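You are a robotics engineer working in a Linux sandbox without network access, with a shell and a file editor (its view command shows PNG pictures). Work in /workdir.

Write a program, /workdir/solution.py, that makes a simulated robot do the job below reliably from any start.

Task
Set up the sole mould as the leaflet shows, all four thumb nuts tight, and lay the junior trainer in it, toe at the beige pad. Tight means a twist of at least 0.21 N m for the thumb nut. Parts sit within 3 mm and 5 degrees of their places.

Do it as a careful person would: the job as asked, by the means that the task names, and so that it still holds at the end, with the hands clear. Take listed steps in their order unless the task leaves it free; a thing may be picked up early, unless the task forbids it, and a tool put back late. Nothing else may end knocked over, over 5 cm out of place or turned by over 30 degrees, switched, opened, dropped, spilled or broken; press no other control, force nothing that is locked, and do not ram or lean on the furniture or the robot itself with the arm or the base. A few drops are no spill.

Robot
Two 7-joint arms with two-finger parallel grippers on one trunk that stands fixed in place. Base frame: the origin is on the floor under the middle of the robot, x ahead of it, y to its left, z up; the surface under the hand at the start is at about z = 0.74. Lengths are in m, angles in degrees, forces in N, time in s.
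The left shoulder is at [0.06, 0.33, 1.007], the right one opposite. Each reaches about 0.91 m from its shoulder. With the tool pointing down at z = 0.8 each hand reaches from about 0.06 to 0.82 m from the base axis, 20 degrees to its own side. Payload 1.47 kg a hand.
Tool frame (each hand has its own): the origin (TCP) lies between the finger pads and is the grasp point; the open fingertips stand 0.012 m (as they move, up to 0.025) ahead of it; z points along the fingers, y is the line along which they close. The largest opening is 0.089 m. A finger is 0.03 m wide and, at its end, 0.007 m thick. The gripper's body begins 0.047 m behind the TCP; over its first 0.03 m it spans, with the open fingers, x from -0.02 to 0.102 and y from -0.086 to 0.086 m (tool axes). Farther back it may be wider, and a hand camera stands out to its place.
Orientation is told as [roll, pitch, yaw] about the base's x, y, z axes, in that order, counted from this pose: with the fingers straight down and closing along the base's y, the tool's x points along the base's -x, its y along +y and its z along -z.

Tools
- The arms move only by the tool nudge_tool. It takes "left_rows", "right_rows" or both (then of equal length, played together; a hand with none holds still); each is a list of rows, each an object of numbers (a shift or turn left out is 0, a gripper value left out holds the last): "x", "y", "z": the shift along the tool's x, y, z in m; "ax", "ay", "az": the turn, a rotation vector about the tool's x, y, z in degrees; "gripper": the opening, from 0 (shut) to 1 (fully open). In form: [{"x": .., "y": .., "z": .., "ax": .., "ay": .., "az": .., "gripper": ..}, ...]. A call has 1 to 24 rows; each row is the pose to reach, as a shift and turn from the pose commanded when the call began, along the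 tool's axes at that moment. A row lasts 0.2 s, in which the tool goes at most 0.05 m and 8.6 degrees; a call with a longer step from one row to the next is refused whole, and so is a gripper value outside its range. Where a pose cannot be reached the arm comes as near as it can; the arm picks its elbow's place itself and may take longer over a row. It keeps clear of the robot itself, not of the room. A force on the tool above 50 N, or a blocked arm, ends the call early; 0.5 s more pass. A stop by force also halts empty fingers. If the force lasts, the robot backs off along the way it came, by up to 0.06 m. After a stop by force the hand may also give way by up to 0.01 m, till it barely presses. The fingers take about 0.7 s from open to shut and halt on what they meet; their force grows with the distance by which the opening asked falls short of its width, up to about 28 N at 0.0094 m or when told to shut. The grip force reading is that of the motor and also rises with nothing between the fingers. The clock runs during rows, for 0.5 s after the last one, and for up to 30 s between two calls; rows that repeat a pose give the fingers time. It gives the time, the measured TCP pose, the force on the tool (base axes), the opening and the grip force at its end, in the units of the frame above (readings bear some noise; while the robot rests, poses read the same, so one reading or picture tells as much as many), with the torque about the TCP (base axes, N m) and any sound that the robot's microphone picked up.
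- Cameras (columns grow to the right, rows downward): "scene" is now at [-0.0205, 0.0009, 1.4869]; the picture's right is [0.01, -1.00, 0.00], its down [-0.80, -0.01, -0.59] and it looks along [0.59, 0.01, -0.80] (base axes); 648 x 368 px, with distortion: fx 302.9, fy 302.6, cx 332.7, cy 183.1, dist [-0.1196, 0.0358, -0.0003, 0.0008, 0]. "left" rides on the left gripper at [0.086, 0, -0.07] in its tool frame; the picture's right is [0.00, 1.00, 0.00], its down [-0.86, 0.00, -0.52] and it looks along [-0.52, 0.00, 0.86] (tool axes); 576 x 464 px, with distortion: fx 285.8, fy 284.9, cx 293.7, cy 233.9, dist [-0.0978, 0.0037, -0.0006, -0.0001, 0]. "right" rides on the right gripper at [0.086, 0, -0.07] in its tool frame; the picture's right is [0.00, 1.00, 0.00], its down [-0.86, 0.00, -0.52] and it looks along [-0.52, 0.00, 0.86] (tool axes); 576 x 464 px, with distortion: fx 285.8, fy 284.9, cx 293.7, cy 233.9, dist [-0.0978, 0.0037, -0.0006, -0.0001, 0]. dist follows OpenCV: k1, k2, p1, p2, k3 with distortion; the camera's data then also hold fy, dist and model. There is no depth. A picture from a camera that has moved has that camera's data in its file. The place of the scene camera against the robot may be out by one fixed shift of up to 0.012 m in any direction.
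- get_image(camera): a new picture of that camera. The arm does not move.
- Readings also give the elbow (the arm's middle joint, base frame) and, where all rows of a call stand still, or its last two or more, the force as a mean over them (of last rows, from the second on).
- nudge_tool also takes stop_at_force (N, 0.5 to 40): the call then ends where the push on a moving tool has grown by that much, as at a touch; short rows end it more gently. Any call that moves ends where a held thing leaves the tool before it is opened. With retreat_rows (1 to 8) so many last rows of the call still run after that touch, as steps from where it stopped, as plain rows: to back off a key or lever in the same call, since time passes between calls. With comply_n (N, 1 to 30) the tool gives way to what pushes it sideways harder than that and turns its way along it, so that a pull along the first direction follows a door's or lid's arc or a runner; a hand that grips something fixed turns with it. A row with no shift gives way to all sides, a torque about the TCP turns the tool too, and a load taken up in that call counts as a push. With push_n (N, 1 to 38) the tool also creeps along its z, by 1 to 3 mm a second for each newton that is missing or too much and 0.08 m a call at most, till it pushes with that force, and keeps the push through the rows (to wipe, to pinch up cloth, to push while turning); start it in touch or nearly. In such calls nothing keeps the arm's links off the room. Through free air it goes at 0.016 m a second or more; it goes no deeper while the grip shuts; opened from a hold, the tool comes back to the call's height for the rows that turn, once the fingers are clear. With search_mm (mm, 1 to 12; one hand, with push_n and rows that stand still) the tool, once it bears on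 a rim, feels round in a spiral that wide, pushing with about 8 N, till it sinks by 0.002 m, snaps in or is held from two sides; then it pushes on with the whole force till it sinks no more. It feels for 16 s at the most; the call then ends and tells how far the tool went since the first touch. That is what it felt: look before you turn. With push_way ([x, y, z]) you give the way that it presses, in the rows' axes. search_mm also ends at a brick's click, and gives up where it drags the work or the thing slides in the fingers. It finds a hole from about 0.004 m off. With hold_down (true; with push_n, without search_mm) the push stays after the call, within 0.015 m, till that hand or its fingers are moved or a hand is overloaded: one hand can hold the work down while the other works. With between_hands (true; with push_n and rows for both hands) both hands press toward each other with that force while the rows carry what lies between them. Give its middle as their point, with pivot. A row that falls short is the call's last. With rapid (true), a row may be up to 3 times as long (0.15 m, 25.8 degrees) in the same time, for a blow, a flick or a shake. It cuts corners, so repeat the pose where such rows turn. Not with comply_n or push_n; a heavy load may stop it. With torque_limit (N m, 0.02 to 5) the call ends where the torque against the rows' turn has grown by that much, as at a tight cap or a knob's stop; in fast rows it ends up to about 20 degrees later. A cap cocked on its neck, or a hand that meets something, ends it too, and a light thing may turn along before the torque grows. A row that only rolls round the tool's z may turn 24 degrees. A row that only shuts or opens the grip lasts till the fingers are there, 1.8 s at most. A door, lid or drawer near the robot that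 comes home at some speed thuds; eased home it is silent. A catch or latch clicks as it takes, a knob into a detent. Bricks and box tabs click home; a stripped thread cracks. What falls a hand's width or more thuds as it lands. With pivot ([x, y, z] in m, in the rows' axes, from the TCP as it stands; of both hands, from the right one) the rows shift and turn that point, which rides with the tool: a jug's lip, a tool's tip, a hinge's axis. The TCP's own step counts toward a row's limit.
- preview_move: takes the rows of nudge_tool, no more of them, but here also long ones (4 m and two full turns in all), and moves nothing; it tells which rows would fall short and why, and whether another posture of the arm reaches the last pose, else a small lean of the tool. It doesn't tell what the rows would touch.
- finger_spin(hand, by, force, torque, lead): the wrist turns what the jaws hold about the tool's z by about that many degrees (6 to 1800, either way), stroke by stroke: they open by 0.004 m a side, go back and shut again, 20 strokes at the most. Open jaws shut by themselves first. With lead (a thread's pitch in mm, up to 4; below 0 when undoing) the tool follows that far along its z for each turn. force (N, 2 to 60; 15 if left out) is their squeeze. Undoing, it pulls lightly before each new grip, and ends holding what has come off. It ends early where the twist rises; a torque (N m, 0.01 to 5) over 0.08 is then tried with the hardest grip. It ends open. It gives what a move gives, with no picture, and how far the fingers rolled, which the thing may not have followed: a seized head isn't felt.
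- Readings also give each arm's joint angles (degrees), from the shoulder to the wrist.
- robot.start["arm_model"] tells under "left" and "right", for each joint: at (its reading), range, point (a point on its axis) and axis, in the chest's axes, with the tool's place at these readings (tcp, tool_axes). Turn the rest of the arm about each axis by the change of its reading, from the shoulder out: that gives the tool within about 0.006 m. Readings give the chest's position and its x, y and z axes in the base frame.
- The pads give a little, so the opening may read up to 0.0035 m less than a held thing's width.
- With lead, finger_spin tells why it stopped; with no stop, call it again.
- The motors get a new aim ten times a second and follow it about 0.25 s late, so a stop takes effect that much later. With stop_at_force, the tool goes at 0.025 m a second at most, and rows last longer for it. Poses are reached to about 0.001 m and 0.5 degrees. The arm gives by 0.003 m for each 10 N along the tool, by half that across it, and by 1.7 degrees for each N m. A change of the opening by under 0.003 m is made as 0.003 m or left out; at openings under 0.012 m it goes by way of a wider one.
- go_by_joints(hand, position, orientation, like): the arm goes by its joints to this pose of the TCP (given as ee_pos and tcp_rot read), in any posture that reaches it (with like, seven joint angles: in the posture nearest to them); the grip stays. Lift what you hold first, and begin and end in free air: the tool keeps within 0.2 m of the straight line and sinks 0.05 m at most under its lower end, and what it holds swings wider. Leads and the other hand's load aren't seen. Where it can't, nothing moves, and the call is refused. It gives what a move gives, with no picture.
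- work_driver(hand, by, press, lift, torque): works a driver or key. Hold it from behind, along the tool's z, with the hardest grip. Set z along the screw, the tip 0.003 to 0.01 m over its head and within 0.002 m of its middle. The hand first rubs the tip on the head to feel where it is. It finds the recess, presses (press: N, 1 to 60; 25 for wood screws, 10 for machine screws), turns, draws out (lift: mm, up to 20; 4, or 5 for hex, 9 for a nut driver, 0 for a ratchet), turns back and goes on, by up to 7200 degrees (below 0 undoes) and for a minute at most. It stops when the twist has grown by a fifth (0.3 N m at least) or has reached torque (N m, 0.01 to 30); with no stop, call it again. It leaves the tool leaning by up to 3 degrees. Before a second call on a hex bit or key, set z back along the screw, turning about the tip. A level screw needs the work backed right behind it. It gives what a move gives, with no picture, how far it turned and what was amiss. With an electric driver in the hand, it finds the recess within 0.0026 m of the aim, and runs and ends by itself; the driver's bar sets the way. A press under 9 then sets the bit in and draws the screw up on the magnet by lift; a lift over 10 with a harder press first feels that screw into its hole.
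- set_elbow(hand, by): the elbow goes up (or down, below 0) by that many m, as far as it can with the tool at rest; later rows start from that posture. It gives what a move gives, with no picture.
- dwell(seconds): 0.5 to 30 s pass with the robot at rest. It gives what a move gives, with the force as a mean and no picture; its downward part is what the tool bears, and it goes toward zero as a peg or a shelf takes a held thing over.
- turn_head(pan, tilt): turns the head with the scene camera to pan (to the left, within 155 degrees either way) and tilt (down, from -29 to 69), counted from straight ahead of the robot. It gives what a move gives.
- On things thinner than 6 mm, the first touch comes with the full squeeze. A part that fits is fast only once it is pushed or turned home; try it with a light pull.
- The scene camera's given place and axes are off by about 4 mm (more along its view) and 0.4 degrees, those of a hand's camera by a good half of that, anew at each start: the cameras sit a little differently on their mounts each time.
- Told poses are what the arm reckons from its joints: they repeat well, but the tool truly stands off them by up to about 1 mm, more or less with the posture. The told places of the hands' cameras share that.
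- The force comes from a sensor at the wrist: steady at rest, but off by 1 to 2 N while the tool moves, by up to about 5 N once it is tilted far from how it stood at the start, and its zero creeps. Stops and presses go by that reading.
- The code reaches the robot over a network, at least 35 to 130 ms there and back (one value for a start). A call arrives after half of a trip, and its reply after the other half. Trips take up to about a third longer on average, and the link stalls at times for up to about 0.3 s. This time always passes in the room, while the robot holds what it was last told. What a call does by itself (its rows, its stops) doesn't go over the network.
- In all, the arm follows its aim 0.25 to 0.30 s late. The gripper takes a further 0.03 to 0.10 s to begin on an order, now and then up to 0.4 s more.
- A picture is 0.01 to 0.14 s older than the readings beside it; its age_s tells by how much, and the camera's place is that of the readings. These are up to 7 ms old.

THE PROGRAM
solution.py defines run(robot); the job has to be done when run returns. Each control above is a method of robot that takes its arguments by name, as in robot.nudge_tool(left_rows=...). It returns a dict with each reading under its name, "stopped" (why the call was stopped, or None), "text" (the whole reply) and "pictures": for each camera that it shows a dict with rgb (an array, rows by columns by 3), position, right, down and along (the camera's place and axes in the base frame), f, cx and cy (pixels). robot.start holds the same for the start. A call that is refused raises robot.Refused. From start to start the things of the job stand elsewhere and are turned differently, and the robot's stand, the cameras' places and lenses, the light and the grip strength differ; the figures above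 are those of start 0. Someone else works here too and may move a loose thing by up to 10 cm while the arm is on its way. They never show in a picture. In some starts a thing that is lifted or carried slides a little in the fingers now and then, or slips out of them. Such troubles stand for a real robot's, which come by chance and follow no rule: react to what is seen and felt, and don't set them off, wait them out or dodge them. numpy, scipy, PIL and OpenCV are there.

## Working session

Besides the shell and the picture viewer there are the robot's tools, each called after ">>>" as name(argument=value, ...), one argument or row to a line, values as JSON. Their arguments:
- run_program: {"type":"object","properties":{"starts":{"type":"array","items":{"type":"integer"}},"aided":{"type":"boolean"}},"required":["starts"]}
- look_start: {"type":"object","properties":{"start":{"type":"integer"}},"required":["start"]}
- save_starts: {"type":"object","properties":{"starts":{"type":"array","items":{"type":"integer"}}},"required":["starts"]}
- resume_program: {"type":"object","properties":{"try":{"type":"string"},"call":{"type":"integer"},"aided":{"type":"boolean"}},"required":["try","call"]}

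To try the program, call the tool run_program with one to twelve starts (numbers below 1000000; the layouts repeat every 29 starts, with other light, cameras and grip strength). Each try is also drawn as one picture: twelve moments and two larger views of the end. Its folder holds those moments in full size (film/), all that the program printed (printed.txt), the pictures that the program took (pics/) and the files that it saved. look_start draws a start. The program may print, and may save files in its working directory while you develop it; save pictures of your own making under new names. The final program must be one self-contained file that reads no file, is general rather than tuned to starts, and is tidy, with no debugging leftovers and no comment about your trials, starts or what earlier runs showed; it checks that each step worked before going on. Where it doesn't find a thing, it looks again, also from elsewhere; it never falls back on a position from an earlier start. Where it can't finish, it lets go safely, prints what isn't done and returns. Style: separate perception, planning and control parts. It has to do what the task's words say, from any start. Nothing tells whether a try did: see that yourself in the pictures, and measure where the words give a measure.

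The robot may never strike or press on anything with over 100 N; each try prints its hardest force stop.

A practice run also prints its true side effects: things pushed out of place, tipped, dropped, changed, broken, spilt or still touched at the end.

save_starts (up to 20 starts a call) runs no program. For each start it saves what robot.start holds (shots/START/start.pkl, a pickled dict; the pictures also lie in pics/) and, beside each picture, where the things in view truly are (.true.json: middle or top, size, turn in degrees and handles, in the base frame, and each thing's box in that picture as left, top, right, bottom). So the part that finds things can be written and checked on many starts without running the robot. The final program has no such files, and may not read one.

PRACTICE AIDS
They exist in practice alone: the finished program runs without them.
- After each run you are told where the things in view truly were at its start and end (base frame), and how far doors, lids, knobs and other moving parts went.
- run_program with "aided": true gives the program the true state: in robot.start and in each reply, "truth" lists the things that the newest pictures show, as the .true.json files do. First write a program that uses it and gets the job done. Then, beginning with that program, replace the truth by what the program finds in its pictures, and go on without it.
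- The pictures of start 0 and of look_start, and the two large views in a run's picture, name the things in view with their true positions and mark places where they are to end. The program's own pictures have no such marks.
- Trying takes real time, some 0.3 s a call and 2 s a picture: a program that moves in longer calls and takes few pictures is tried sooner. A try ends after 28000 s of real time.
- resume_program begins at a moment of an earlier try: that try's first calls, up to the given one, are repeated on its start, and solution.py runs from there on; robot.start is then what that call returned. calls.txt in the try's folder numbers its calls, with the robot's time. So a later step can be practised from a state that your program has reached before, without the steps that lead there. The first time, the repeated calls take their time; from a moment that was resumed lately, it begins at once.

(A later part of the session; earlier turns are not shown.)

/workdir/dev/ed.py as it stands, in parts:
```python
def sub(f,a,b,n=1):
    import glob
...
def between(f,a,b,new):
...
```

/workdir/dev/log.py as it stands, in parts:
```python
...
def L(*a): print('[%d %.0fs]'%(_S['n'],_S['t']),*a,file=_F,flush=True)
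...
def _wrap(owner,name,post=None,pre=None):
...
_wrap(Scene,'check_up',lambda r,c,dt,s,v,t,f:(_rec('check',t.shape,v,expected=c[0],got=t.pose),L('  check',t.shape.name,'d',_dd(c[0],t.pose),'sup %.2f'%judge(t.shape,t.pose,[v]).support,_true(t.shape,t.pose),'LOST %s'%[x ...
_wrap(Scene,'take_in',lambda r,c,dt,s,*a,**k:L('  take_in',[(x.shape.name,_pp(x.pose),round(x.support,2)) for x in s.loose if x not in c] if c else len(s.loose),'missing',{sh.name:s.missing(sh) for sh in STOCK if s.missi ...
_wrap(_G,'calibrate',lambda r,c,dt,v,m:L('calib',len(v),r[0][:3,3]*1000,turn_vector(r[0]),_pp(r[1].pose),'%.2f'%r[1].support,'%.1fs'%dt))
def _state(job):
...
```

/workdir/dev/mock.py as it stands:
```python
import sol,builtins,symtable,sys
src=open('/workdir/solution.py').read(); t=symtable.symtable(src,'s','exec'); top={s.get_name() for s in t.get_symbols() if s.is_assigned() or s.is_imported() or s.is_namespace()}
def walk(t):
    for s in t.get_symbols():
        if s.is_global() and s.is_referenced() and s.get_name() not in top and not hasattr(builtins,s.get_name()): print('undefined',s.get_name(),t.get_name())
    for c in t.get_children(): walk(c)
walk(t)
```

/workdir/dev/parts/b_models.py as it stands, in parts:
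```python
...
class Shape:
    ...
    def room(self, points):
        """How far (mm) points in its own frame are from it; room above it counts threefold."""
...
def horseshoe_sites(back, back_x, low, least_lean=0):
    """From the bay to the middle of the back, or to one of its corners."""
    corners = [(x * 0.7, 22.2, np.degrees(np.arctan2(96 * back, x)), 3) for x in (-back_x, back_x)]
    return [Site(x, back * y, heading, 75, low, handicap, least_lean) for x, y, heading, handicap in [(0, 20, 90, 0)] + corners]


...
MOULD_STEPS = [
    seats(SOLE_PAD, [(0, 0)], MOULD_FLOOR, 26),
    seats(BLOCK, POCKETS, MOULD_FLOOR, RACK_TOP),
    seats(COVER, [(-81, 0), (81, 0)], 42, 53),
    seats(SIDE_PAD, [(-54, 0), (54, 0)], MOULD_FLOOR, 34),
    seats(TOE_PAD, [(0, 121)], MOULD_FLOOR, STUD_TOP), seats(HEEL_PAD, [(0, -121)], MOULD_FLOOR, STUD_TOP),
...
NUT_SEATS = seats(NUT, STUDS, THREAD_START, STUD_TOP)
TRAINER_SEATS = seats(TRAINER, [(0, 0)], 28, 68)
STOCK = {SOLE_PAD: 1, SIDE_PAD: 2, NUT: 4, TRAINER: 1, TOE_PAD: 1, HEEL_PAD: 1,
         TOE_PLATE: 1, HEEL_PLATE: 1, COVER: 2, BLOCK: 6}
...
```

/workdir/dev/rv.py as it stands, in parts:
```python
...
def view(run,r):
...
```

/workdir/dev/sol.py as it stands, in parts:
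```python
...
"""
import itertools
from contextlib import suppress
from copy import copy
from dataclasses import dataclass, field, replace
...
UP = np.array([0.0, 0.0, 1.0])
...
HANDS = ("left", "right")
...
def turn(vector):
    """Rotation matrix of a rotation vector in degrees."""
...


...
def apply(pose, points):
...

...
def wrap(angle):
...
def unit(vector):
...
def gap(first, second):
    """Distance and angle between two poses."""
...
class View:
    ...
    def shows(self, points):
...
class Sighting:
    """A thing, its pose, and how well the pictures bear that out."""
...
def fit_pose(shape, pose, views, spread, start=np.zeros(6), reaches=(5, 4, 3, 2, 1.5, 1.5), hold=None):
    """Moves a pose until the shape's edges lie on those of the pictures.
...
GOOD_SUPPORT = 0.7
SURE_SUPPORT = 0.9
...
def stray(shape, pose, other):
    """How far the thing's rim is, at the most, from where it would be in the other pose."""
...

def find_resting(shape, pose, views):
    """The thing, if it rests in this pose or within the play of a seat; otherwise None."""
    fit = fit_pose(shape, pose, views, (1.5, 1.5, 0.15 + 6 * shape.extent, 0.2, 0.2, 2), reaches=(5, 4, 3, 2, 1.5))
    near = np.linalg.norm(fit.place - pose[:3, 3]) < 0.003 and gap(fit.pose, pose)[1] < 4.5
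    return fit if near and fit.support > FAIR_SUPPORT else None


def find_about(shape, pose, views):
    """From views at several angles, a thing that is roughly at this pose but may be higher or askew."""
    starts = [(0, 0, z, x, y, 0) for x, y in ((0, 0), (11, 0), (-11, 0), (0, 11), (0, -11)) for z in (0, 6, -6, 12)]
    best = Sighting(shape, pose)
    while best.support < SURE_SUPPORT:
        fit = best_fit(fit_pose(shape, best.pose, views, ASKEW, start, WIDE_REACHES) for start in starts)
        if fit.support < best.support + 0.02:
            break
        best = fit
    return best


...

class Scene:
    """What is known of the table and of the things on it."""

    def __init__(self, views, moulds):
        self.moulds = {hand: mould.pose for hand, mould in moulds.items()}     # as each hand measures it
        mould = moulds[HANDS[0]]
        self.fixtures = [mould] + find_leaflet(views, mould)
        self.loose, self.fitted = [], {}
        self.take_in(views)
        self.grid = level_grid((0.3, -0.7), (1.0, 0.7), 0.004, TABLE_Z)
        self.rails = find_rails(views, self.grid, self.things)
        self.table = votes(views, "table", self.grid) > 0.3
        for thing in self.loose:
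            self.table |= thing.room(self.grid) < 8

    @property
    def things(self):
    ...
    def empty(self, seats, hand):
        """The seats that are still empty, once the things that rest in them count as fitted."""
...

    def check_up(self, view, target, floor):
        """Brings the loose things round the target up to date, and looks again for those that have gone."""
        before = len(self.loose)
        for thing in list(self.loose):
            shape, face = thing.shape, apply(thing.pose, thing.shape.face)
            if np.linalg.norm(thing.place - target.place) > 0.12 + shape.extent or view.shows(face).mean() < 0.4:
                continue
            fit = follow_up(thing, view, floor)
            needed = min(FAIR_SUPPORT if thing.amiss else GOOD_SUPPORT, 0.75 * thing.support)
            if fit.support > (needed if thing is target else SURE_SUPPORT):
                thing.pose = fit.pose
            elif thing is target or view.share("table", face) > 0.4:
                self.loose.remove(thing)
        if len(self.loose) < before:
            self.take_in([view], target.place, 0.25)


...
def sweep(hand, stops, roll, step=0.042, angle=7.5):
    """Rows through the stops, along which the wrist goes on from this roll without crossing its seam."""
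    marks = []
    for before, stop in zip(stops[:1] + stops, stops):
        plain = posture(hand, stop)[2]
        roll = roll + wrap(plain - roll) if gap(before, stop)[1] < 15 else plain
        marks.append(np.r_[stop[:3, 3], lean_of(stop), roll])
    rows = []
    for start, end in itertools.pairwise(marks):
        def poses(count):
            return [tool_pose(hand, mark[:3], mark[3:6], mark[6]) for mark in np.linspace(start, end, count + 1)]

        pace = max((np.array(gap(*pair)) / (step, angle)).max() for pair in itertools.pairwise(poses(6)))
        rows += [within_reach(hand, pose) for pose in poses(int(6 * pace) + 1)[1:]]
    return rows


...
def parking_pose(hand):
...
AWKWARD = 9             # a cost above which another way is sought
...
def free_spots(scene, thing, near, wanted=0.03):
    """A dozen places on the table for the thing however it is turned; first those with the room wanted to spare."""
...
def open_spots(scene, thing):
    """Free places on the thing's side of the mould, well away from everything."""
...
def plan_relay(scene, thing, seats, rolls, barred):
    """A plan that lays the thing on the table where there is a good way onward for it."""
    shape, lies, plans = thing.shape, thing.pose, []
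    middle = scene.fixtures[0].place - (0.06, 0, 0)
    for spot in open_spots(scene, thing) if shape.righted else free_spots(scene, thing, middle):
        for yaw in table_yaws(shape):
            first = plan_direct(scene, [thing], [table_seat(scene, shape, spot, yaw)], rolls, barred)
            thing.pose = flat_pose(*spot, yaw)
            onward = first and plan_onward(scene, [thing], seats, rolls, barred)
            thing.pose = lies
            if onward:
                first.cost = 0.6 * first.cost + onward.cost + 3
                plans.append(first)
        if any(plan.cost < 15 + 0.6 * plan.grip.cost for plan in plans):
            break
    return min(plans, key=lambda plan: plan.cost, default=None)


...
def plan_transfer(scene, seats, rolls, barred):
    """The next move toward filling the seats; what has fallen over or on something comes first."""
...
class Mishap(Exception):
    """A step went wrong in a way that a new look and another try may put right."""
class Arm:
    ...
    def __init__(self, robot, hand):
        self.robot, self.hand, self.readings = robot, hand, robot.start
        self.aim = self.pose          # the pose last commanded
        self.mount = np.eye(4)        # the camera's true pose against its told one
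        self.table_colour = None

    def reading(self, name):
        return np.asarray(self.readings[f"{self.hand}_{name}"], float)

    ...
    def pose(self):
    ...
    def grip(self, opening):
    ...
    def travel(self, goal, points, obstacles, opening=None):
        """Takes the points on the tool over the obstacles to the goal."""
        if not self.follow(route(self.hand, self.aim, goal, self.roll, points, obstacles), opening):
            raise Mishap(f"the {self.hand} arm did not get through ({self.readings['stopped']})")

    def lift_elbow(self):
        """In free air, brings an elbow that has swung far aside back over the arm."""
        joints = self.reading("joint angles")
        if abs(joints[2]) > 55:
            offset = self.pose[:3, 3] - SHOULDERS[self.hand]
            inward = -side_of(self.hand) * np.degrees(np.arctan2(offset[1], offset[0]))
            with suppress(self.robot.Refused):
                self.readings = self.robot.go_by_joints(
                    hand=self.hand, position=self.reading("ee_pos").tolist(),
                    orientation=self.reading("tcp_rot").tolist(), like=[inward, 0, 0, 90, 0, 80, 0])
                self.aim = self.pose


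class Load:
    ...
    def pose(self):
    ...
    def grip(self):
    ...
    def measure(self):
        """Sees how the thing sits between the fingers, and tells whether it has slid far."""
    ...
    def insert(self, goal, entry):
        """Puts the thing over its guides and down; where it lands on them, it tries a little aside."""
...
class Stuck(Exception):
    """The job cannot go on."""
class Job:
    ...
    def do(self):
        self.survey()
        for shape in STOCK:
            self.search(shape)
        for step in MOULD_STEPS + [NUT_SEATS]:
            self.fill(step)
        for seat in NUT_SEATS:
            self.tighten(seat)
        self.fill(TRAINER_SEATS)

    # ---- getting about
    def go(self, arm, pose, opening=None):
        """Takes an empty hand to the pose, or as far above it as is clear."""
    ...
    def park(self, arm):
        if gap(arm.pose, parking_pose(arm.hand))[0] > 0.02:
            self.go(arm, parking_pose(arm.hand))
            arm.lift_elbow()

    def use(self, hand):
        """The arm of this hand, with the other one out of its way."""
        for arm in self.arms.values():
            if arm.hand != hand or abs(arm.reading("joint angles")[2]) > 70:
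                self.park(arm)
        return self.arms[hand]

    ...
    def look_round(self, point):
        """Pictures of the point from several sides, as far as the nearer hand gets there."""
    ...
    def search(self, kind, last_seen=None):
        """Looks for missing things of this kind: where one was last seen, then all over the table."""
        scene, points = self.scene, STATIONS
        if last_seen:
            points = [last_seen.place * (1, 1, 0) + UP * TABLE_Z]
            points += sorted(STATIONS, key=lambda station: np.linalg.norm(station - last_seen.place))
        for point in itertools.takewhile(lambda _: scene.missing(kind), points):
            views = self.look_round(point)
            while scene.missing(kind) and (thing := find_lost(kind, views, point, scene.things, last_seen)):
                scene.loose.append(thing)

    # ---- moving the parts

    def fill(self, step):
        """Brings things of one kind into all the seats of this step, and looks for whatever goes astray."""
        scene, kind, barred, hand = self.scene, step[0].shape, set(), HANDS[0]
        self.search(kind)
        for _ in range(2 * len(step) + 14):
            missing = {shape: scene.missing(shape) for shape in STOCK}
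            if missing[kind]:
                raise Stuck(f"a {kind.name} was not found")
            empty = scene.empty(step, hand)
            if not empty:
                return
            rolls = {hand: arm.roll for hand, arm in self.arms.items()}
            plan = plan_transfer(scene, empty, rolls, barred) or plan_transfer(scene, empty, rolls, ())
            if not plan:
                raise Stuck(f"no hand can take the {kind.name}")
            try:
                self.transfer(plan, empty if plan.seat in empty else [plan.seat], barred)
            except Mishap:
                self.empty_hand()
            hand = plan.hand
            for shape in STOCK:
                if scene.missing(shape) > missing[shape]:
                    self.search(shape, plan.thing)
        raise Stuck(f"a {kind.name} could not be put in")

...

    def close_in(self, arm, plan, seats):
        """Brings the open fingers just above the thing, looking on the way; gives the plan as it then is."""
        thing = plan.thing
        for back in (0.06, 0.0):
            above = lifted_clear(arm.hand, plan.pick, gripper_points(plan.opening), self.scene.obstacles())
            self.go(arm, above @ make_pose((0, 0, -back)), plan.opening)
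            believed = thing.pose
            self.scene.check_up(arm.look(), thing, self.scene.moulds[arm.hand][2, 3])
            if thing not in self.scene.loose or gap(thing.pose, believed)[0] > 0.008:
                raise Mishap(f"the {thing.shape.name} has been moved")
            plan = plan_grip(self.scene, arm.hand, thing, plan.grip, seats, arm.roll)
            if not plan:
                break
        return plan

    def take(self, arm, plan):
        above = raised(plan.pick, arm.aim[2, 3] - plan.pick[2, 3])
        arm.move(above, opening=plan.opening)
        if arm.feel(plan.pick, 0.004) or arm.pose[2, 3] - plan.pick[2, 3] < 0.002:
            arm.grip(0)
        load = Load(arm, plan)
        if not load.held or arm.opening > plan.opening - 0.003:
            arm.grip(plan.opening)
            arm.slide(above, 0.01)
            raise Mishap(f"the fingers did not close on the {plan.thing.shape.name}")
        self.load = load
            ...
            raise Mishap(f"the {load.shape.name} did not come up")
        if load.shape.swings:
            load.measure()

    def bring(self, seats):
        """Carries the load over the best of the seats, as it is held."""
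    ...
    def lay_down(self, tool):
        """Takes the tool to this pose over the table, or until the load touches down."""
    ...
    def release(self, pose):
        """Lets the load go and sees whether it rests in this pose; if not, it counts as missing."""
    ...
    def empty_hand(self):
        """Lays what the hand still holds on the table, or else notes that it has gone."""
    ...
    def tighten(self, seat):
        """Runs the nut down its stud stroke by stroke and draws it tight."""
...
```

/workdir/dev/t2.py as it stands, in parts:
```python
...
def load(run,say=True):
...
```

```bash
cd /workdir/dev; cat > /tmp/e4.py <<'EOF'
from ed import *
sub('b',"np.degrees(np.arctan2(96 * back, x)), 3)","np.degrees(np.arctan2(96 * back, x)), 10)")
# seam
sub('e',"""        roll = roll + wrap(plain - roll) if gap(before, stop)[1] < 15 else plain
""","""        roll = roll + wrap(plain - roll) if abs(wrap(plain - roll)) < 15 else plain
""")
sub('e',"    for before, stop in zip(stops[:1] + stops, stops):\n","    for stop in stops:\n")
# relay spot
sub('e',"""    middle = scene.fixtures[0].place - (0.06, 0, 0)
    for spot in open_spots(scene, thing) if shape.righted else free_spots(scene, thing, middle):
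""","""    way = scene.fixtures[0].place - (0.06, 0, 0) - thing.place
    near = thing.place + unit(way) * min(np.linalg.norm(way), 0.2)
    for spot in open_spots(scene, thing) if shape.righted else free_spots(scene, thing, near):
""")
sub('c',"""        for thing in self.loose:
            self.table |= thing.room(self.grid) < 8
""","""        for thing in self.loose:
            if not thing.shape.tilts:       # under a plate there may be more of the rails
                self.table |= thing.room(self.grid) < 8
""")
sub('c',"""    best = Sighting(shape, pose)
""","""    if shape.extent < 0.03:     # a small thing may lean far over
        starts += [(0, 0, 0, *turn(UP * way) @ (45, 0, 0)) for way in range(0, 360, 45)]
    best = Sighting(shape, pose)
""")
sub('c','''def find_resting(shape, pose, views):
    """The thing, if it rests in this pose or within the play of a seat; otherwise None."""
    fit = fit_pose(shape, pose, views, (1.5, 1.5, 0.15 + 6 * shape.extent, 0.2, 0.2, 2), reaches=(5, 4, 3, 2, 1.5))
''','''def fit_resting(shape, pose, views):
    return fit_pose(shape, pose, views, (1.5, 1.5, 0.15 + 6 * shape.extent, 0.2, 0.2, 2), reaches=(5, 4, 3, 2, 1.5))


def find_resting(shape, pose, views):
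    """The thing, if it rests in this pose or within the play of a seat; otherwise None."""
    fit = fit_resting(shape, pose, views)
''')
sub('c','''class Scene:
''','''def in_plain_view(thing, view, things):
    """Whether most of the thing's edges are in the picture, with none of the other things in front."""
    edges = apply(thing.pose, thing.shape.edges[:, :3])
    rays = edges + unit(view.pose[:3, 3] - edges) * np.arange(0.004, 0.13, 0.004)[:, None, None]
    hidden = [(other.room(rays) < 0.5).any(0) for other in things if other is not thing]
    return np.mean(view.shows(edges) & ~np.any(hidden, axis=0)) > 0.65


def is_upset(thing, views):
    """Whether views at several angles show that a thing has gone from its place, or sits askew there."""
    resting = fit_resting(thing.shape, thing.pose, views)
    if not 0.35 < resting.support < SURE_SUPPORT:
        return resting.support < SURE_SUPPORT
    about = find_about(thing.shape, thing.pose, views)
    return about.support > max(resting.support + 0.1, GOOD_SUPPORT) and stray(thing.shape, about.pose, thing.pose) > 0.0045


class Scene:
''')
sub('c','''    def check_up(self''','''    def review(self, views):
        """Counts the fitted things that have been knocked from their seats as missing, and gives them."""
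        upset = {}
        for seat, thing in self.fitted.items():
            plain = [view for view in views if in_plain_view(thing, view, self.things)]
            if len(plain) > 1 and is_upset(thing, plain):
                upset[seat] = thing
        return [self.fitted.pop(seat) for seat in upset]

    def check_up(self''')
# control
sub('f',"""        self.table_colour = None

""","""        self.table_colour = None
        self.cramped = False          # it has fallen short of a pose that it should reach

""")
sub('f',"""            raise Mishap(f"the {self.hand} arm did not get through""","""            self.cramped = not self.readings["stopped"]
            raise Mishap(f"the {self.hand} arm did not get through""")
sub('f','''        """In free air, brings an elbow that has swung far aside back over the arm."""
        joints = self.reading("joint angles")
        if abs(joints[2]) > 55:
''','''        """In free air, brings an elbow that has swung far aside back over the arm."""
        if self.cramped or abs(self.reading("joint angles")[2]) > 55:
            self.cramped = False
''')
sub('g','''            self.go(arm, parking_pose(arm.hand))
            arm.lift_elbow()
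''','''            try:
                self.go(arm, parking_pose(arm.hand))
            except Mishap:
                if gap(arm.pose, parking_pose(arm.hand))[0] > 0.05:
                    raise
            arm.lift_elbow()
''')
sub('g','''            if arm.hand != hand or abs(''','''            if arm.hand != hand or arm.cramped or abs(''')
between('g','    def fill(self, step):','    def close_in(','''    def review(self):
        """Looks the mould over, and finds what has been knocked out of place in it."""
        for thing in self.scene.review(self.look_round(self.scene.fixtures[0].place + UP * 0.03)):
            self.search(thing.shape, thing)

    # ---- moving the parts

    def fill(self, steps):
        """Brings things into the seats, always those of the first step that is not complete."""
        scene, barred, hand, tries = self.scene, set(), HANDS[0], Counter()
        while empty := next(filter(None, (scene.empty(step, hand) for step in steps)), None):
            kind = empty[0].shape
            tries[kind] += 1
            if tries[kind] > 2 * STOCK[kind] + 14:
                raise Stuck(f"a {kind.name} could not be put in")
            if scene.missing(kind):
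                self.search(kind)
                if scene.missing(kind):
                    raise Stuck(f"a {kind.name} was not found")
                continue
            rolls = {hand: arm.roll for hand, arm in self.arms.items()}
            plan = plan_transfer(scene, empty, rolls, barred) or plan_transfer(scene, empty, rolls, ())
            if not plan:
                raise Stuck(f"no hand can take the {kind.name}")
            self.attempt(plan, empty if plan.seat in empty else [plan.seat], barred)
            hand = plan.hand

    def attempt(self, plan, seats, barred):
        """One try at a transfer, with a search for whatever goes astray and a look at what it may have hit."""
        missing, upsetting = {shape: self.scene.missing(shape) for shape in STOCK}, False
        try:
            self.transfer(plan, seats, barred)
        except Mishap:
            upsetting = bool(self.load and self.scene.fitted)
            self.empty_hand()
        for shape in STOCK:
            if self.scene.missing(shape) > missing[shape]:
                self.search(shape, plan.thing)
        if upsetting:
            self.review()

    def transfer(self, plan, seats, barred):
        """Takes a thing to a seat or to a place on the table; a grip that does not come off is barred."""
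        arm, way = self.use(plan.hand), (plan.hand, plan.thing, plan.grip)
        plan = self.close_in(arm, plan, seats)
        barred.add(way)
        if not plan:
            raise Mishap("there is no room for that grip")
        self.take(arm, plan)
        if plan.seat.entry:
            seat, goal = self.bring(seats)
            self.load.insert(goal, seat.entry)
        else:
            goal = plan.goal
            self.lay_down(goal @ plan.grip.pose)
        self.release(goal)
        barred.discard(way)

''')
sub('g','''                scene.loose.append(thing)

    # ---- moving the parts

    def review''','''                scene.loose.append(thing)

    def review''')
sub('g','''        if load.shape.swings:
            load.measure()
''','''        if load.shape.swings or (plan.grip.cost > AWKWARD and load.shape.extent > 0.05 and not load.shape.righted):
            load.measure()      # how low it hangs
''')
sub('g','''        for step in MOULD_STEPS + [NUT_SEATS]:
            self.fill(step)
        for seat in NUT_SEATS:
            self.tighten(seat)
        self.fill(TRAINER_SEATS)
''','''        self.fill(MOULD_STEPS)
        self.review()
        self.fill(MOULD_STEPS + [NUT_SEATS])
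        for seat in NUT_SEATS:
            self.tighten(seat)
        self.fill(MOULD_STEPS + [TRAINER_SEATS])
''')
sub('a',"import itertools\n","import itertools\nfrom collections import Counter\n")
sub('log.py',"_wrap(Scene,'take_in'","""def _review(r,c,dt,s,views):
    _REC.append(dict(kind='review',n=_S['n'],shape='',views=[dict(n=v.n,pose=v.pose,told=v.told,colour=v.table_colour,opening=v.opening,truth=v.truth) for v in views],state=c))
    L('  REVIEW',[t.shape.name for t in r],'%.1fs'%dt)
_wrap(Scene,'review',_review,lambda s,v:_state(_S['job']))
_wrap(Scene,'take_in'""")
EOF
./py /tmp/e4.py; python3 build.py; python3 mock.py; cat res.py mkres.py; REDO=1 ./py lv.py 025_start125:431;  ./py dbg.py 025_start117:669
```

```text
_RES=_pk.loads(_z.decompress(_b64.b64decode(b'eJzt2ntcTHkfB/DpjkJWVG5PrCWKRC4lfqNy20mteh5rF42h2omhmiaeFrtWKe2OEscuaW1sq0WbXbxeeOzjpNYuctnUrvu1VRLF5vFCS8+Zy5ll6sycc+b8mpn8Pn+U38zv/L7v3+XM5aWV1hsteBY8RVZg7nLbRbGJksgETPFva0lUtAyTd1+cuCguaahwfqw0auiiRIksRiSVipIwuYNQGjU/dnGCTJo4X4ZtwOQ2yp6Y3G5xpKrLBkzAW40FWszD0rAwzF1gIbAWWKdiYju5TaQsKS5KcZFl9BgsfY3qeSu5hT8WEhLydhMR5Q8BT4bNSw9cGes+2yO1TAhCC3pua2yqB5sjHw30+ToIF/Rbu2bIzErgfOJQxrOmenzQ0WkndlYIQcZun4fXPgoHEUf2/cNTkAxyLC86v0gOB4NHdHY+kxkEXO/Hu74gxhkryrjNK6gGPJ15ADCCIbeRxnwglmFiW3F7xbzE9q/OqivhjFg+p1vW6VCQP1XQWzG+V5Z9XnBYCC52/HPHr+9XgsK1KSnPCad/9W8Dy38PBcX907xKPwsHA9z7bq/0TgH9so/FZ2aGA19hZOmGKSGgOqRHDtEfXO6f6+j9DT1notxGuYuYuKPcKjrm39gcYjPtJFGiaEkUsZ82caK4KCkmsG0+DweBpWoeRbbK8RYWKX+tiyzyG0GkcUGR4teILZGq5x8sUD2fq2nzyba6P/+V/ryFfHI8rTZfqz9fazy+Vj2+loev5eUr1mEOJh4gsE3FRLo2jLfpy7w04mBhT2/dbjh5C5zvNW3h8qoa/Iu6Ifvb768DkxaqDpZTh0UNheNEQNYkurtvYzDeONT+ZpbNarA/p5uL4mAVnXTLWlZVA07Ink58Sozj5hVQN+ZcLa0Nk2Ei4myJYiQJyq2yVvwTk1svjY2NxAQOurZJNYqT+vcbRdHKdNX8Jh/X6scn2+p+/Ff7O/G1riPbfK3+fK3xml2n5dHUJa9Tb1OzGQ5WzzAg15LHkySLXFJFT/C//M82+J8VFJHtRmV7ctGQr6qTtla78p8p24Ga9p/Ez6StoChsvOJxK/5DZXuspl2vbI/QjHe1QTGAl6Y9W9GtwaHo+lyi6dK9aO5qxeMXANn2cigZ5lDixo8fpvjHm0Xeyra7pt0jVdHfhz9W0T3Vu6iXsu3PH6ds+zZrd1ZcPozPH69sj1O3A/j+yvZITZscz1HZDuKTHrJN+lXtSfxfFcuR5Mcn22eV7VF8sv8m5Tz7a9rk+pH1yPHINlmP9JLtnsr5jNH0J+dPtsn1IdefXD+yTa43WX+v0tlH0yb3h/SS+0e2yf3NVrY9NftPPq86HxO02oGa/qrzNFHTVp23qZr6ZJv0kudRcYgFDvpeZ9T3u/YrQFmBk6f/+Ztaj//dj39/5YypjhcpXkcegMLJNz90KqT3xqB8nZGJ5kmimt9y0yIsBHsIq6Pccp73y2/Iy1t6Qw4IqNddEAUFBQUFBQUFBQUFBQUFxSRjwSCqzn9f+tLl5FCaX+QP5UWqrjz1/zjwLF4VQNK2bhAXZl5DbivOjxtuq+3Ia3gYWjGICzOICzOIy6A2i0uMuLrMKxn3MCAuzCAuxJjZKwPz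IC7MIC7MIC7MIC7MIC7MIC7MIC7MIC7MIC7MIC7MGI3Lrgji0izM7ip0diEGcWEGcWEGcWEGcWEGcWEGcWHGiFw2ZRCXbmVWF5n/2TW2SUfQ6sJMG1hdxOUqiAsziAsziAszbYlreu62tLqmF8SFGcSFGcSFGcSFGcSFGcSFGcSFGcSFGcSFmTbKNZEptNHVNZEgLtcavTEvLTUX8ky45UJffC65NDfAVLitIOaY++qI5sB9aUzz4JKjcq+Fw4WFhXoYzIMLEQvrhQyOlWsubCysVwbERVzERdyWRjUjLsS119RnztXxlQI6l5vVpb0BJsClOSXT4NKck0lwmc1Mn4dzLhczZliFGy63QMoyBpZDXF1VEBdCEBdmEBdmEBdqzIuLVhdqEBdmOOIaPF2mZcxidREXZsyMa2avDGa2uogLM68p1+DpMq6DuJzHzA6DXi7d+ibCZTwQpzzKKi2Xo13cVA4D43G49VGWaRtcpnea0VeXnsBkuAzH4dZHWYbqMNCrbxrcZm39A0FhNqvSRg4D44E45VFWQVwIQVyYee25UL1ccQ2fL9MyXHEheptr29Qft1A+28JAWqNR9dBbmN1VuqNnNL1WysJsJ8mOa0FbS/U3iUy5zL5McMVgy2X68byVQ0uHuIiLuMbhUnmhz4NjLmwv4poel3osY3IZfswzOpfhAsN/hdPJ1TkVDrn0r+OWC1vL9lZr+YsUWy17Ls0ZNPeyPrbUWg6/uHN3VzFZXC0ug/8H5MxrAJe+lksuo84suZx5W4HL5fLyWuUwcOZlxDX+aWDGpTNcy6vLmZeTUTSjmT+XWy+noda2wldJ5tHFNcEgLswgLswgLswgLsy0Aa4Je9sA16gePU+bmFdPcZPTcsBtvTmw+hOCZp1g6RjH1M6untDhmhC/DXJNKEbgGjI8Da4pLbbBq9u6Z6fNcfW/K8L0tVDOEK7Jra7eAWDRWq6mh6tPY3ZcczoMjA+PYTH86Or6E0+DeS2VM/As6OjC+drrOwx0Pt3reZ4xSF899qdBX+/W4L78tP7B9b3r0XX+PaKeejC5jKN/t6i5dL6YcmGkHcPvNKi8lgrqutNM6vOYgW8TDF9GOIjBXIg2iopmzqVLaP2zYMjqGkFrMNcEVpcegcVZNzzsV5fd3WlgDDgMFkY4voZxWz3sz65RgrjkyJyMoj0o4mpG5mQc7UHhcOHcAzBXl5NhtAdFrwzwgrgwg7gwg7gwg7gwg7gwg7gwg7gwYxQu+wLG4BowPuLqLWnItehWgxjEhRnEhRnEhRnEhRnEhRnz4raoRVyOgrgwg7gQ07K2Ra4pzIGC22oxOgAFBQUFBQUFBQXFlILJsHlyG0lsbEIUNgdzl3dakLg4JlbqJpOKYhZHSTGxrbi9gLcaE9unYWGYu8BCYC2wTsXEXdMDV767ryl6lLgO7zL9vN+VB+X41nNJBz4fWnsk+UKdR4l7Jcg/kfvz5QfloPupoO0jiX6Djn2UMikvGD/l5rI5xfUaLstMXLaigzfw3f9s5KD3BLib/7XhTU314K+Tv15+97tqoFv+ACjsqZi8Y4IkViaLinSbH7tEj7j8qP+Frrzv8PELVg6++Gc9/ktZjPhknhc+ekJ12N2+1WD6kvEDicfB0PsXbnQj+rkdmBN3O2UYuCOKkubWHMWvd9x1NnW+Nz4kd8vPhw4Owcs3BV9XiAUTH9sv+ZquWDxPl3H2l9035vbfCWJTj//c+3E9npn7S3z6rXtHdliCvt8fqgIH93xaTDwOel0uXKXo9/16n3WSAjfQ+ZshnvmHS/FOzk0DsHVuuOzpoOf7nj46UlGf3agw3vqo5mp0Hl1jlNw2OkaxqopTIeDpAse6z/ZILROC0IKe2xqJQpsjHw30+ToID3oUXNxtZiVwPnEo41lTPT7o6LQTOyuEIGO3z8NrH4WD3+QZV6NnJIMcy4vOL5LDweARnZ3PZAYB1/vxri+IcbIrRm1OBHdoggWWbIw3Dn1ytXQGtdHVu6J8xMADlMbixSUBu8fTNtroMvoNUBpxtREnjflDXfKF72mM4NERpREnjZVr43plT9+Lq424h8qIk0ap3656wKdttGCzjrG+ZY5XCv+gXMdPlqaflntSr6NLl+tpt+ivoxUbY5jf8F2HX9ykNP5wt8+lS32pjZJT+c8T6But2RhHFX5wKfYH6nVcNvlwvwnBmr1uZjx+5ZjPUvp7bcvG6LrneEKoxS1Ko6Dire4NM6iNvTdl7GpH39iezT1T0C+uwvdd6num7vBxjx/HfQ+o7pkOVTX76+jvdQddxojlc7plnQ4F+VMFvRVje2XZ5wWHheC7rNpt7zmrEhSuTUl5Ttj9q38bWP57KCjun+ZV+lk42D427T9ffL4D75d9LD4zMxz4CiNLN0wJ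AdUhPXKI/mD42SmPPX1pG+3Z7PWkiUFfvTO6mnKvb4wJWbGjjPo1vOFcnwon+nvtsPEdW9VDbBbUr92u3rcfX6Nc0D1n/3Xuk6ZkQLWgeVldxh8eTRvbkdUbzkWrAa46FjT4WPCYS7XUC7p85PO+b22qoWvsxGrTpW8PnvLwGqXxntXwPvb/W0VpPFPy2OXMetrGLrqMJRGSEP8dVWDYH7Xlz7OrNHsdNXmyZPTYq2CKT+1PjdlVuNAtYvU4oh+51zlO27K9RXngriNPWpE+E9Tc+ykirskdJ/f69PHudqVPaRvf0GUsVhlxtREnjcWnVu328NcYQYTKiJPGrCv5V8cWYniNyojfVhk151HYNGCC6Blto6Mu44+uTsU3bW+A6as9sY/31mrWsah0/ujPbe+A9WFbqlfsrcW9l5YvqST6kcbpQvet72dswV2z2uWUrZoJds21liTtHKwxzr64cFPBX7SNnXUZj6iMuNqIe6uNobZ1m5psNEYwQmXES9TGDkumH3yz17egh8qIb1UZ8Rq18eT0s+80NNI1RsltZDEfiGXEB1+5tUi6KAFbgbmLdX7iaNfHy/IJUehjxwdOnyYK8SX/tbtyDMwF3r6Zw1eeG453XX5lwTdJQiB/IryhuNG6C1zLb/Tm4+3+GfTWjTveuNRvEX583Fx82IpZVeXj+AALv79V0W+14L1hU6/Pw+nAm/usiIaj3DLaB0tfo3rMSuwUEhLydhMR5Q8Bj7gwPdAhPqEsoEdFu0D7O26B6q8oLrrmu1zWsEexsAHTMgZc2BaGr6+e5REYHApm1ZRczE8LBZ72CwvOrAsDU0HuL7VEvwPpjed3zI0H8Wuq7p9fEwpyL36x4FtZKL7Mzq5TsjAetzu40OOe4pPBY+cPnwTNp7VRLc/3GTEbH0ldwLIuPQMzc0arZ5OYOPT/NNZUJQ==')))
def _restore(self):
    self.scene,self.tight=_scene(_RES)
    for h,a in self.arms.items(): a.mount,a.table_colour=_RES['arms'][h]
Job.survey=_restore
# mkres.py RUN N : writes res.py, which restores the scene saved at or before call N in place of the survey
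import sys,pickle,zlib,base64
ST=pickle.load(open(f'/workdir/runs/{sys.argv[1]}/states.pkl','rb')); k=max(x for x in ST if x<=int(sys.argv[2])); print('state of call',k)
open('res.py','w').write('''_RES=_pk.loads(_z.decompress(_b64.b64decode(%r)))
def _restore(self):
    self.scene,self.tight=_scene(_RES)
    for h,a in self.arms.items(): a.mount,a.table_colour=_RES['arms'][h]
Job.survey=_restore
'''%base64.b64encode(zlib.compress(pickle.dumps(ST[k]))))
025_start125 431 none 10s
025_start117 669 [ 0.53 -0.1   0.74] {((519, 4, 841), -92.0, 20)}
  junior trainer 20
      [536.  -8. 809.] -101 2 0.50 0.50 -> [520.   3. 841.] -92 20 0.77 ['0.58/0.8', '0.84/1.0', '0.80/1.0'] True
      [534. -12. 809.] -104 3 0.48 0.47 -> [535. -16. 865.] -99 12 0.53 ['0.27/0.8', '0.59/1.0', '0.60/0.9'] True
      [539.  -9. 792.] -115 2 0.39 0.39 -> [535. -22. 844.] -120 6 0.44 ['0.58/1.0', '0.37/1.0', '0.38/1.0'] TrueTraceback (most recent call last):
  File "/tmp/e4.py", line 4, in <module>
    sub('e',"""        roll = roll + wrap(plain - roll) if gap(before, stop)[1] < 15 else plain
    ~~~^^^^^^^^^^^^^^^^^^^^^^^^^^^^^^^^^^^^^^^^^^^^^^^^^^^^^^^^^^^^^^^^^^^^^^^^^^^^^^^^^^^^^^^^
    ""","""        roll = roll + wrap(plain - roll) if abs(wrap(plain - roll)) < 15 else plain
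    ^^^^^^^^^^^^^^^^^^^^^^^^^^^^^^^^^^^^^^^^^^^^^^^^^^^^^^^^^^^^^^^^^^^^^^^^^^^^^^^^^^^^^^^^^^
    """)
    ^^^^
  File "/workdir/dev/ed.py", line 3, in sub
    p=glob.glob('/workdir/dev/parts/'+f+'_*')[0] if len(f)==1 else '/workdir/dev/'+f; s=open(p).read(); assert s.count(a)>=1,(f,a); assert n==0 or s.count(a)==n,(f,a,s.count(a)); open(p,'w').write(s.replace(a,b))
                                                                                                               ^^^^^^^^^^^^^
AssertionError: ('e', '        roll = roll + wrap(plain - roll) if gap(before, stop)[1] < 15 else plain\n')
```

```bash
cd /workdir/dev; cat /tmp/e4.py; cat ed.py; wc -l parts/*
```

```text
from ed import *
sub('b',"np.degrees(np.arctan2(96 * back, x)), 3)","np.degrees(np.arctan2(96 * back, x)), 10)")
# seam
sub('e',"""        roll = roll + wrap(plain - roll) if gap(before, stop)[1] < 15 else plain
""","""        roll = roll + wrap(plain - roll) if abs(wrap(plain - roll)) < 15 else plain
""")
sub('e',"    for before, stop in zip(stops[:1] + stops, stops):\n","    for stop in stops:\n")
# relay spot
sub('e',"""    middle = scene.fixtures[0].place - (0.06, 0, 0)
    for spot in open_spots(scene, thing) if shape.righted else free_spots(scene, thing, middle):
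""","""    way = scene.fixtures[0].place - (0.06, 0, 0) - thing.place
    near = thing.place + unit(way) * min(np.linalg.norm(way), 0.2)
    for spot in open_spots(scene, thing) if shape.righted else free_spots(scene, thing, near):
""")
sub('c',"""        for thing in self.loose:
            self.table |= thing.room(self.grid) < 8
""","""        for thing in self.loose:
            if not thing.shape.tilts:       # under a plate there may be more of the rails
                self.table |= thing.room(self.grid) < 8
""")
sub('c',"""    best = Sighting(shape, pose)
""","""    if shape.extent < 0.03:     # a small thing may lean far over
        starts += [(0, 0, 0, *turn(UP * way) @ (45, 0, 0)) for way in range(0, 360, 45)]
    best = Sighting(shape, pose)
""")
sub('c','''def find_resting(shape, pose, views):
    """The thing, if it rests in this pose or within the play of a seat; otherwise None."""
    fit = fit_pose(shape, pose, views, (1.5, 1.5, 0.15 + 6 * shape.extent, 0.2, 0.2, 2), reaches=(5, 4, 3, 2, 1.5))
''','''def fit_resting(shape, pose, views):
    return fit_pose(shape, pose, views, (1.5, 1.5, 0.15 + 6 * shape.extent, 0.2, 0.2, 2), reaches=(5, 4, 3, 2, 1.5))


def find_resting(shape, pose, views):
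    """The thing, if it rests in this pose or within the play of a seat; otherwise None."""
    fit = fit_resting(shape, pose, views)
''')
sub('c','''class Scene:
''','''def in_plain_view(thing, view, things):
    """Whether most of the thing's edges are in the picture, with none of the other things in front."""
    edges = apply(thing.pose, thing.shape.edges[:, :3])
    rays = edges + unit(view.pose[:3, 3] - edges) * np.arange(0.004, 0.13, 0.004)[:, None, None]
    hidden = [(other.room(rays) < 0.5).any(0) for other in things if other is not thing]
    return np.mean(view.shows(edges) & ~np.any(hidden, axis=0)) > 0.65


def is_upset(thing, views):
    """Whether views at several angles show that a thing has gone from its place, or sits askew there."""
    resting = fit_resting(thing.shape, thing.pose, views)
    if not 0.35 < resting.support < SURE_SUPPORT:
        return resting.support < SURE_SUPPORT
    about = find_about(thing.shape, thing.pose, views)
    return about.support > max(resting.support + 0.1, GOOD_SUPPORT) and stray(thing.shape, about.pose, thing.pose) > 0.0045


class Scene:
''')
sub('c','''    def check_up(self''','''    def review(self, views):
        """Counts the fitted things that have been knocked from their seats as missing, and gives them."""
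        upset = {}
        for seat, thing in self.fitted.items():
            plain = [view for view in views if in_plain_view(thing, view, self.things)]
            if len(plain) > 1 and is_upset(thing, plain):
                upset[seat] = thing
        return [self.fitted.pop(seat) for seat in upset]

    def check_up(self''')
# control
sub('f',"""        self.table_colour = None

""","""        self.table_colour = None
        self.cramped = False          # it has fallen short of a pose that it should reach

""")
sub('f',"""            raise Mishap(f"the {self.hand} arm did not get through""","""            self.cramped = not self.readings["stopped"]
            raise Mishap(f"the {self.hand} arm did not get through""")
sub('f','''        """In free air, brings an elbow that has swung far aside back over the arm."""
        joints = self.reading("joint angles")
        if abs(joints[2]) > 55:
''','''        """In free air, brings an elbow that has swung far aside back over the arm."""
        if self.cramped or abs(self.reading("joint angles")[2]) > 55:
            self.cramped = False
''')
sub('g','''            self.go(arm, parking_pose(arm.hand))
            arm.lift_elbow()
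''','''            try:
                self.go(arm, parking_pose(arm.hand))
            except Mishap:
                if gap(arm.pose, parking_pose(arm.hand))[0] > 0.05:
                    raise
            arm.lift_elbow()
''')
sub('g','''            if arm.hand != hand or abs(''','''            if arm.hand != hand or arm.cramped or abs(''')
between('g','    def fill(self, step):','    def close_in(','''    def review(self):
        """Looks the mould over, and finds what has been knocked out of place in it."""
        for thing in self.scene.review(self.look_round(self.scene.fixtures[0].place + UP * 0.03)):
            self.search(thing.shape, thing)

    # ---- moving the parts

    def fill(self, steps):
        """Brings things into the seats, always those of the first step that is not complete."""
        scene, barred, hand, tries = self.scene, set(), HANDS[0], Counter()
        while empty := next(filter(None, (scene.empty(step, hand) for step in steps)), None):
            kind = empty[0].shape
            tries[kind] += 1
            if tries[kind] > 2 * STOCK[kind] + 14:
                raise Stuck(f"a {kind.name} could not be put in")
            if scene.missing(kind):
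                self.search(kind)
                if scene.missing(kind):
                    raise Stuck(f"a {kind.name} was not found")
                continue
            rolls = {hand: arm.roll for hand, arm in self.arms.items()}
            plan = plan_transfer(scene, empty, rolls, barred) or plan_transfer(scene, empty, rolls, ())
            if not plan:
                raise Stuck(f"no hand can take the {kind.name}")
            self.attempt(plan, empty if plan.seat in empty else [plan.seat], barred)
            hand = plan.hand

    def attempt(self, plan, seats, barred):
        """One try at a transfer, with a search for whatever goes astray and a look at what it may have hit."""
        missing, upsetting = {shape: self.scene.missing(shape) for shape in STOCK}, False
        try:
            self.transfer(plan, seats, barred)
        except Mishap:
            upsetting = bool(self.load and self.scene.fitted)
            self.empty_hand()
        for shape in STOCK:
            if self.scene.missing(shape) > missing[shape]:
                self.search(shape, plan.thing)
        if upsetting:
            self.review()

    def transfer(self, plan, seats, barred):
        """Takes a thing to a seat or to a place on the table; a grip that does not come off is barred."""
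        arm, way = self.use(plan.hand), (plan.hand, plan.thing, plan.grip)
        plan = self.close_in(arm, plan, seats)
        barred.add(way)
        if not plan:
            raise Mishap("there is no room for that grip")
        self.take(arm, plan)
        if plan.seat.entry:
            seat, goal = self.bring(seats)
            self.load.insert(goal, seat.entry)
        else:
            goal = plan.goal
            self.lay_down(goal @ plan.grip.pose)
        self.release(goal)
        barred.discard(way)

''')
sub('g','''                scene.loose.append(thing)

    # ---- moving the parts

    def review''','''                scene.loose.append(thing)

    def review''')
sub('g','''        if load.shape.swings:
            load.measure()
''','''        if load.shape.swings or (plan.grip.cost > AWKWARD and load.shape.extent > 0.05 and not load.shape.righted):
            load.measure()      # how low it hangs
''')
sub('g','''        for step in MOULD_STEPS + [NUT_SEATS]:
            self.fill(step)
        for seat in NUT_SEATS:
            self.tighten(seat)
        self.fill(TRAINER_SEATS)
''','''        self.fill(MOULD_STEPS)
        self.review()
        self.fill(MOULD_STEPS + [NUT_SEATS])
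        for seat in NUT_SEATS:
            self.tighten(seat)
        self.fill(MOULD_STEPS + [TRAINER_SEATS])
''')
sub('a',"import itertools\n","import itertools\nfrom collections import Counter\n")
sub('log.py',"_wrap(Scene,'take_in'","""def _review(r,c,dt,s,views):
    _REC.append(dict(kind='review',n=_S['n'],shape='',views=[dict(n=v.n,pose=v.pose,told=v.told,colour=v.table_colour,opening=v.opening,truth=v.truth) for v in views],state=c))
    L('  REVIEW',[t.shape.name for t in r],'%.1fs'%dt)
_wrap(Scene,'review',_review,lambda s,v:_state(_S['job']))
_wrap(Scene,'take_in'""")
def sub(f,a,b,n=1):
    import glob
    p=glob.glob('/workdir/dev/parts/'+f+'_*')[0] if len(f)==1 else '/workdir/dev/'+f; s=open(p).read(); assert s.count(a)>=1,(f,a); assert n==0 or s.count(a)==n,(f,a,s.count(a)); open(p,'w').write(s.replace(a,b))
def between(f,a,b,new):
    import glob
    p=glob.glob('/workdir/dev/parts/'+f+'_*')[0] if len(f)==1 else '/workdir/dev/'+f; s=open(p).read(); assert s.count(a)==1,(a,s.count(a)); i=s.index(a); j=s.index(b,i+1) if b else len(s); open(p,'w').write(s[:i]+new+s[j:])
   116 parts/a_geometry.py
   384 parts/b_models.py
   624 parts/c_perception.py
   102 parts/d_kin.py
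   353 parts/e_planner.py
   275 parts/f_control.py
   272 parts/g_job.py
  2126 total
```

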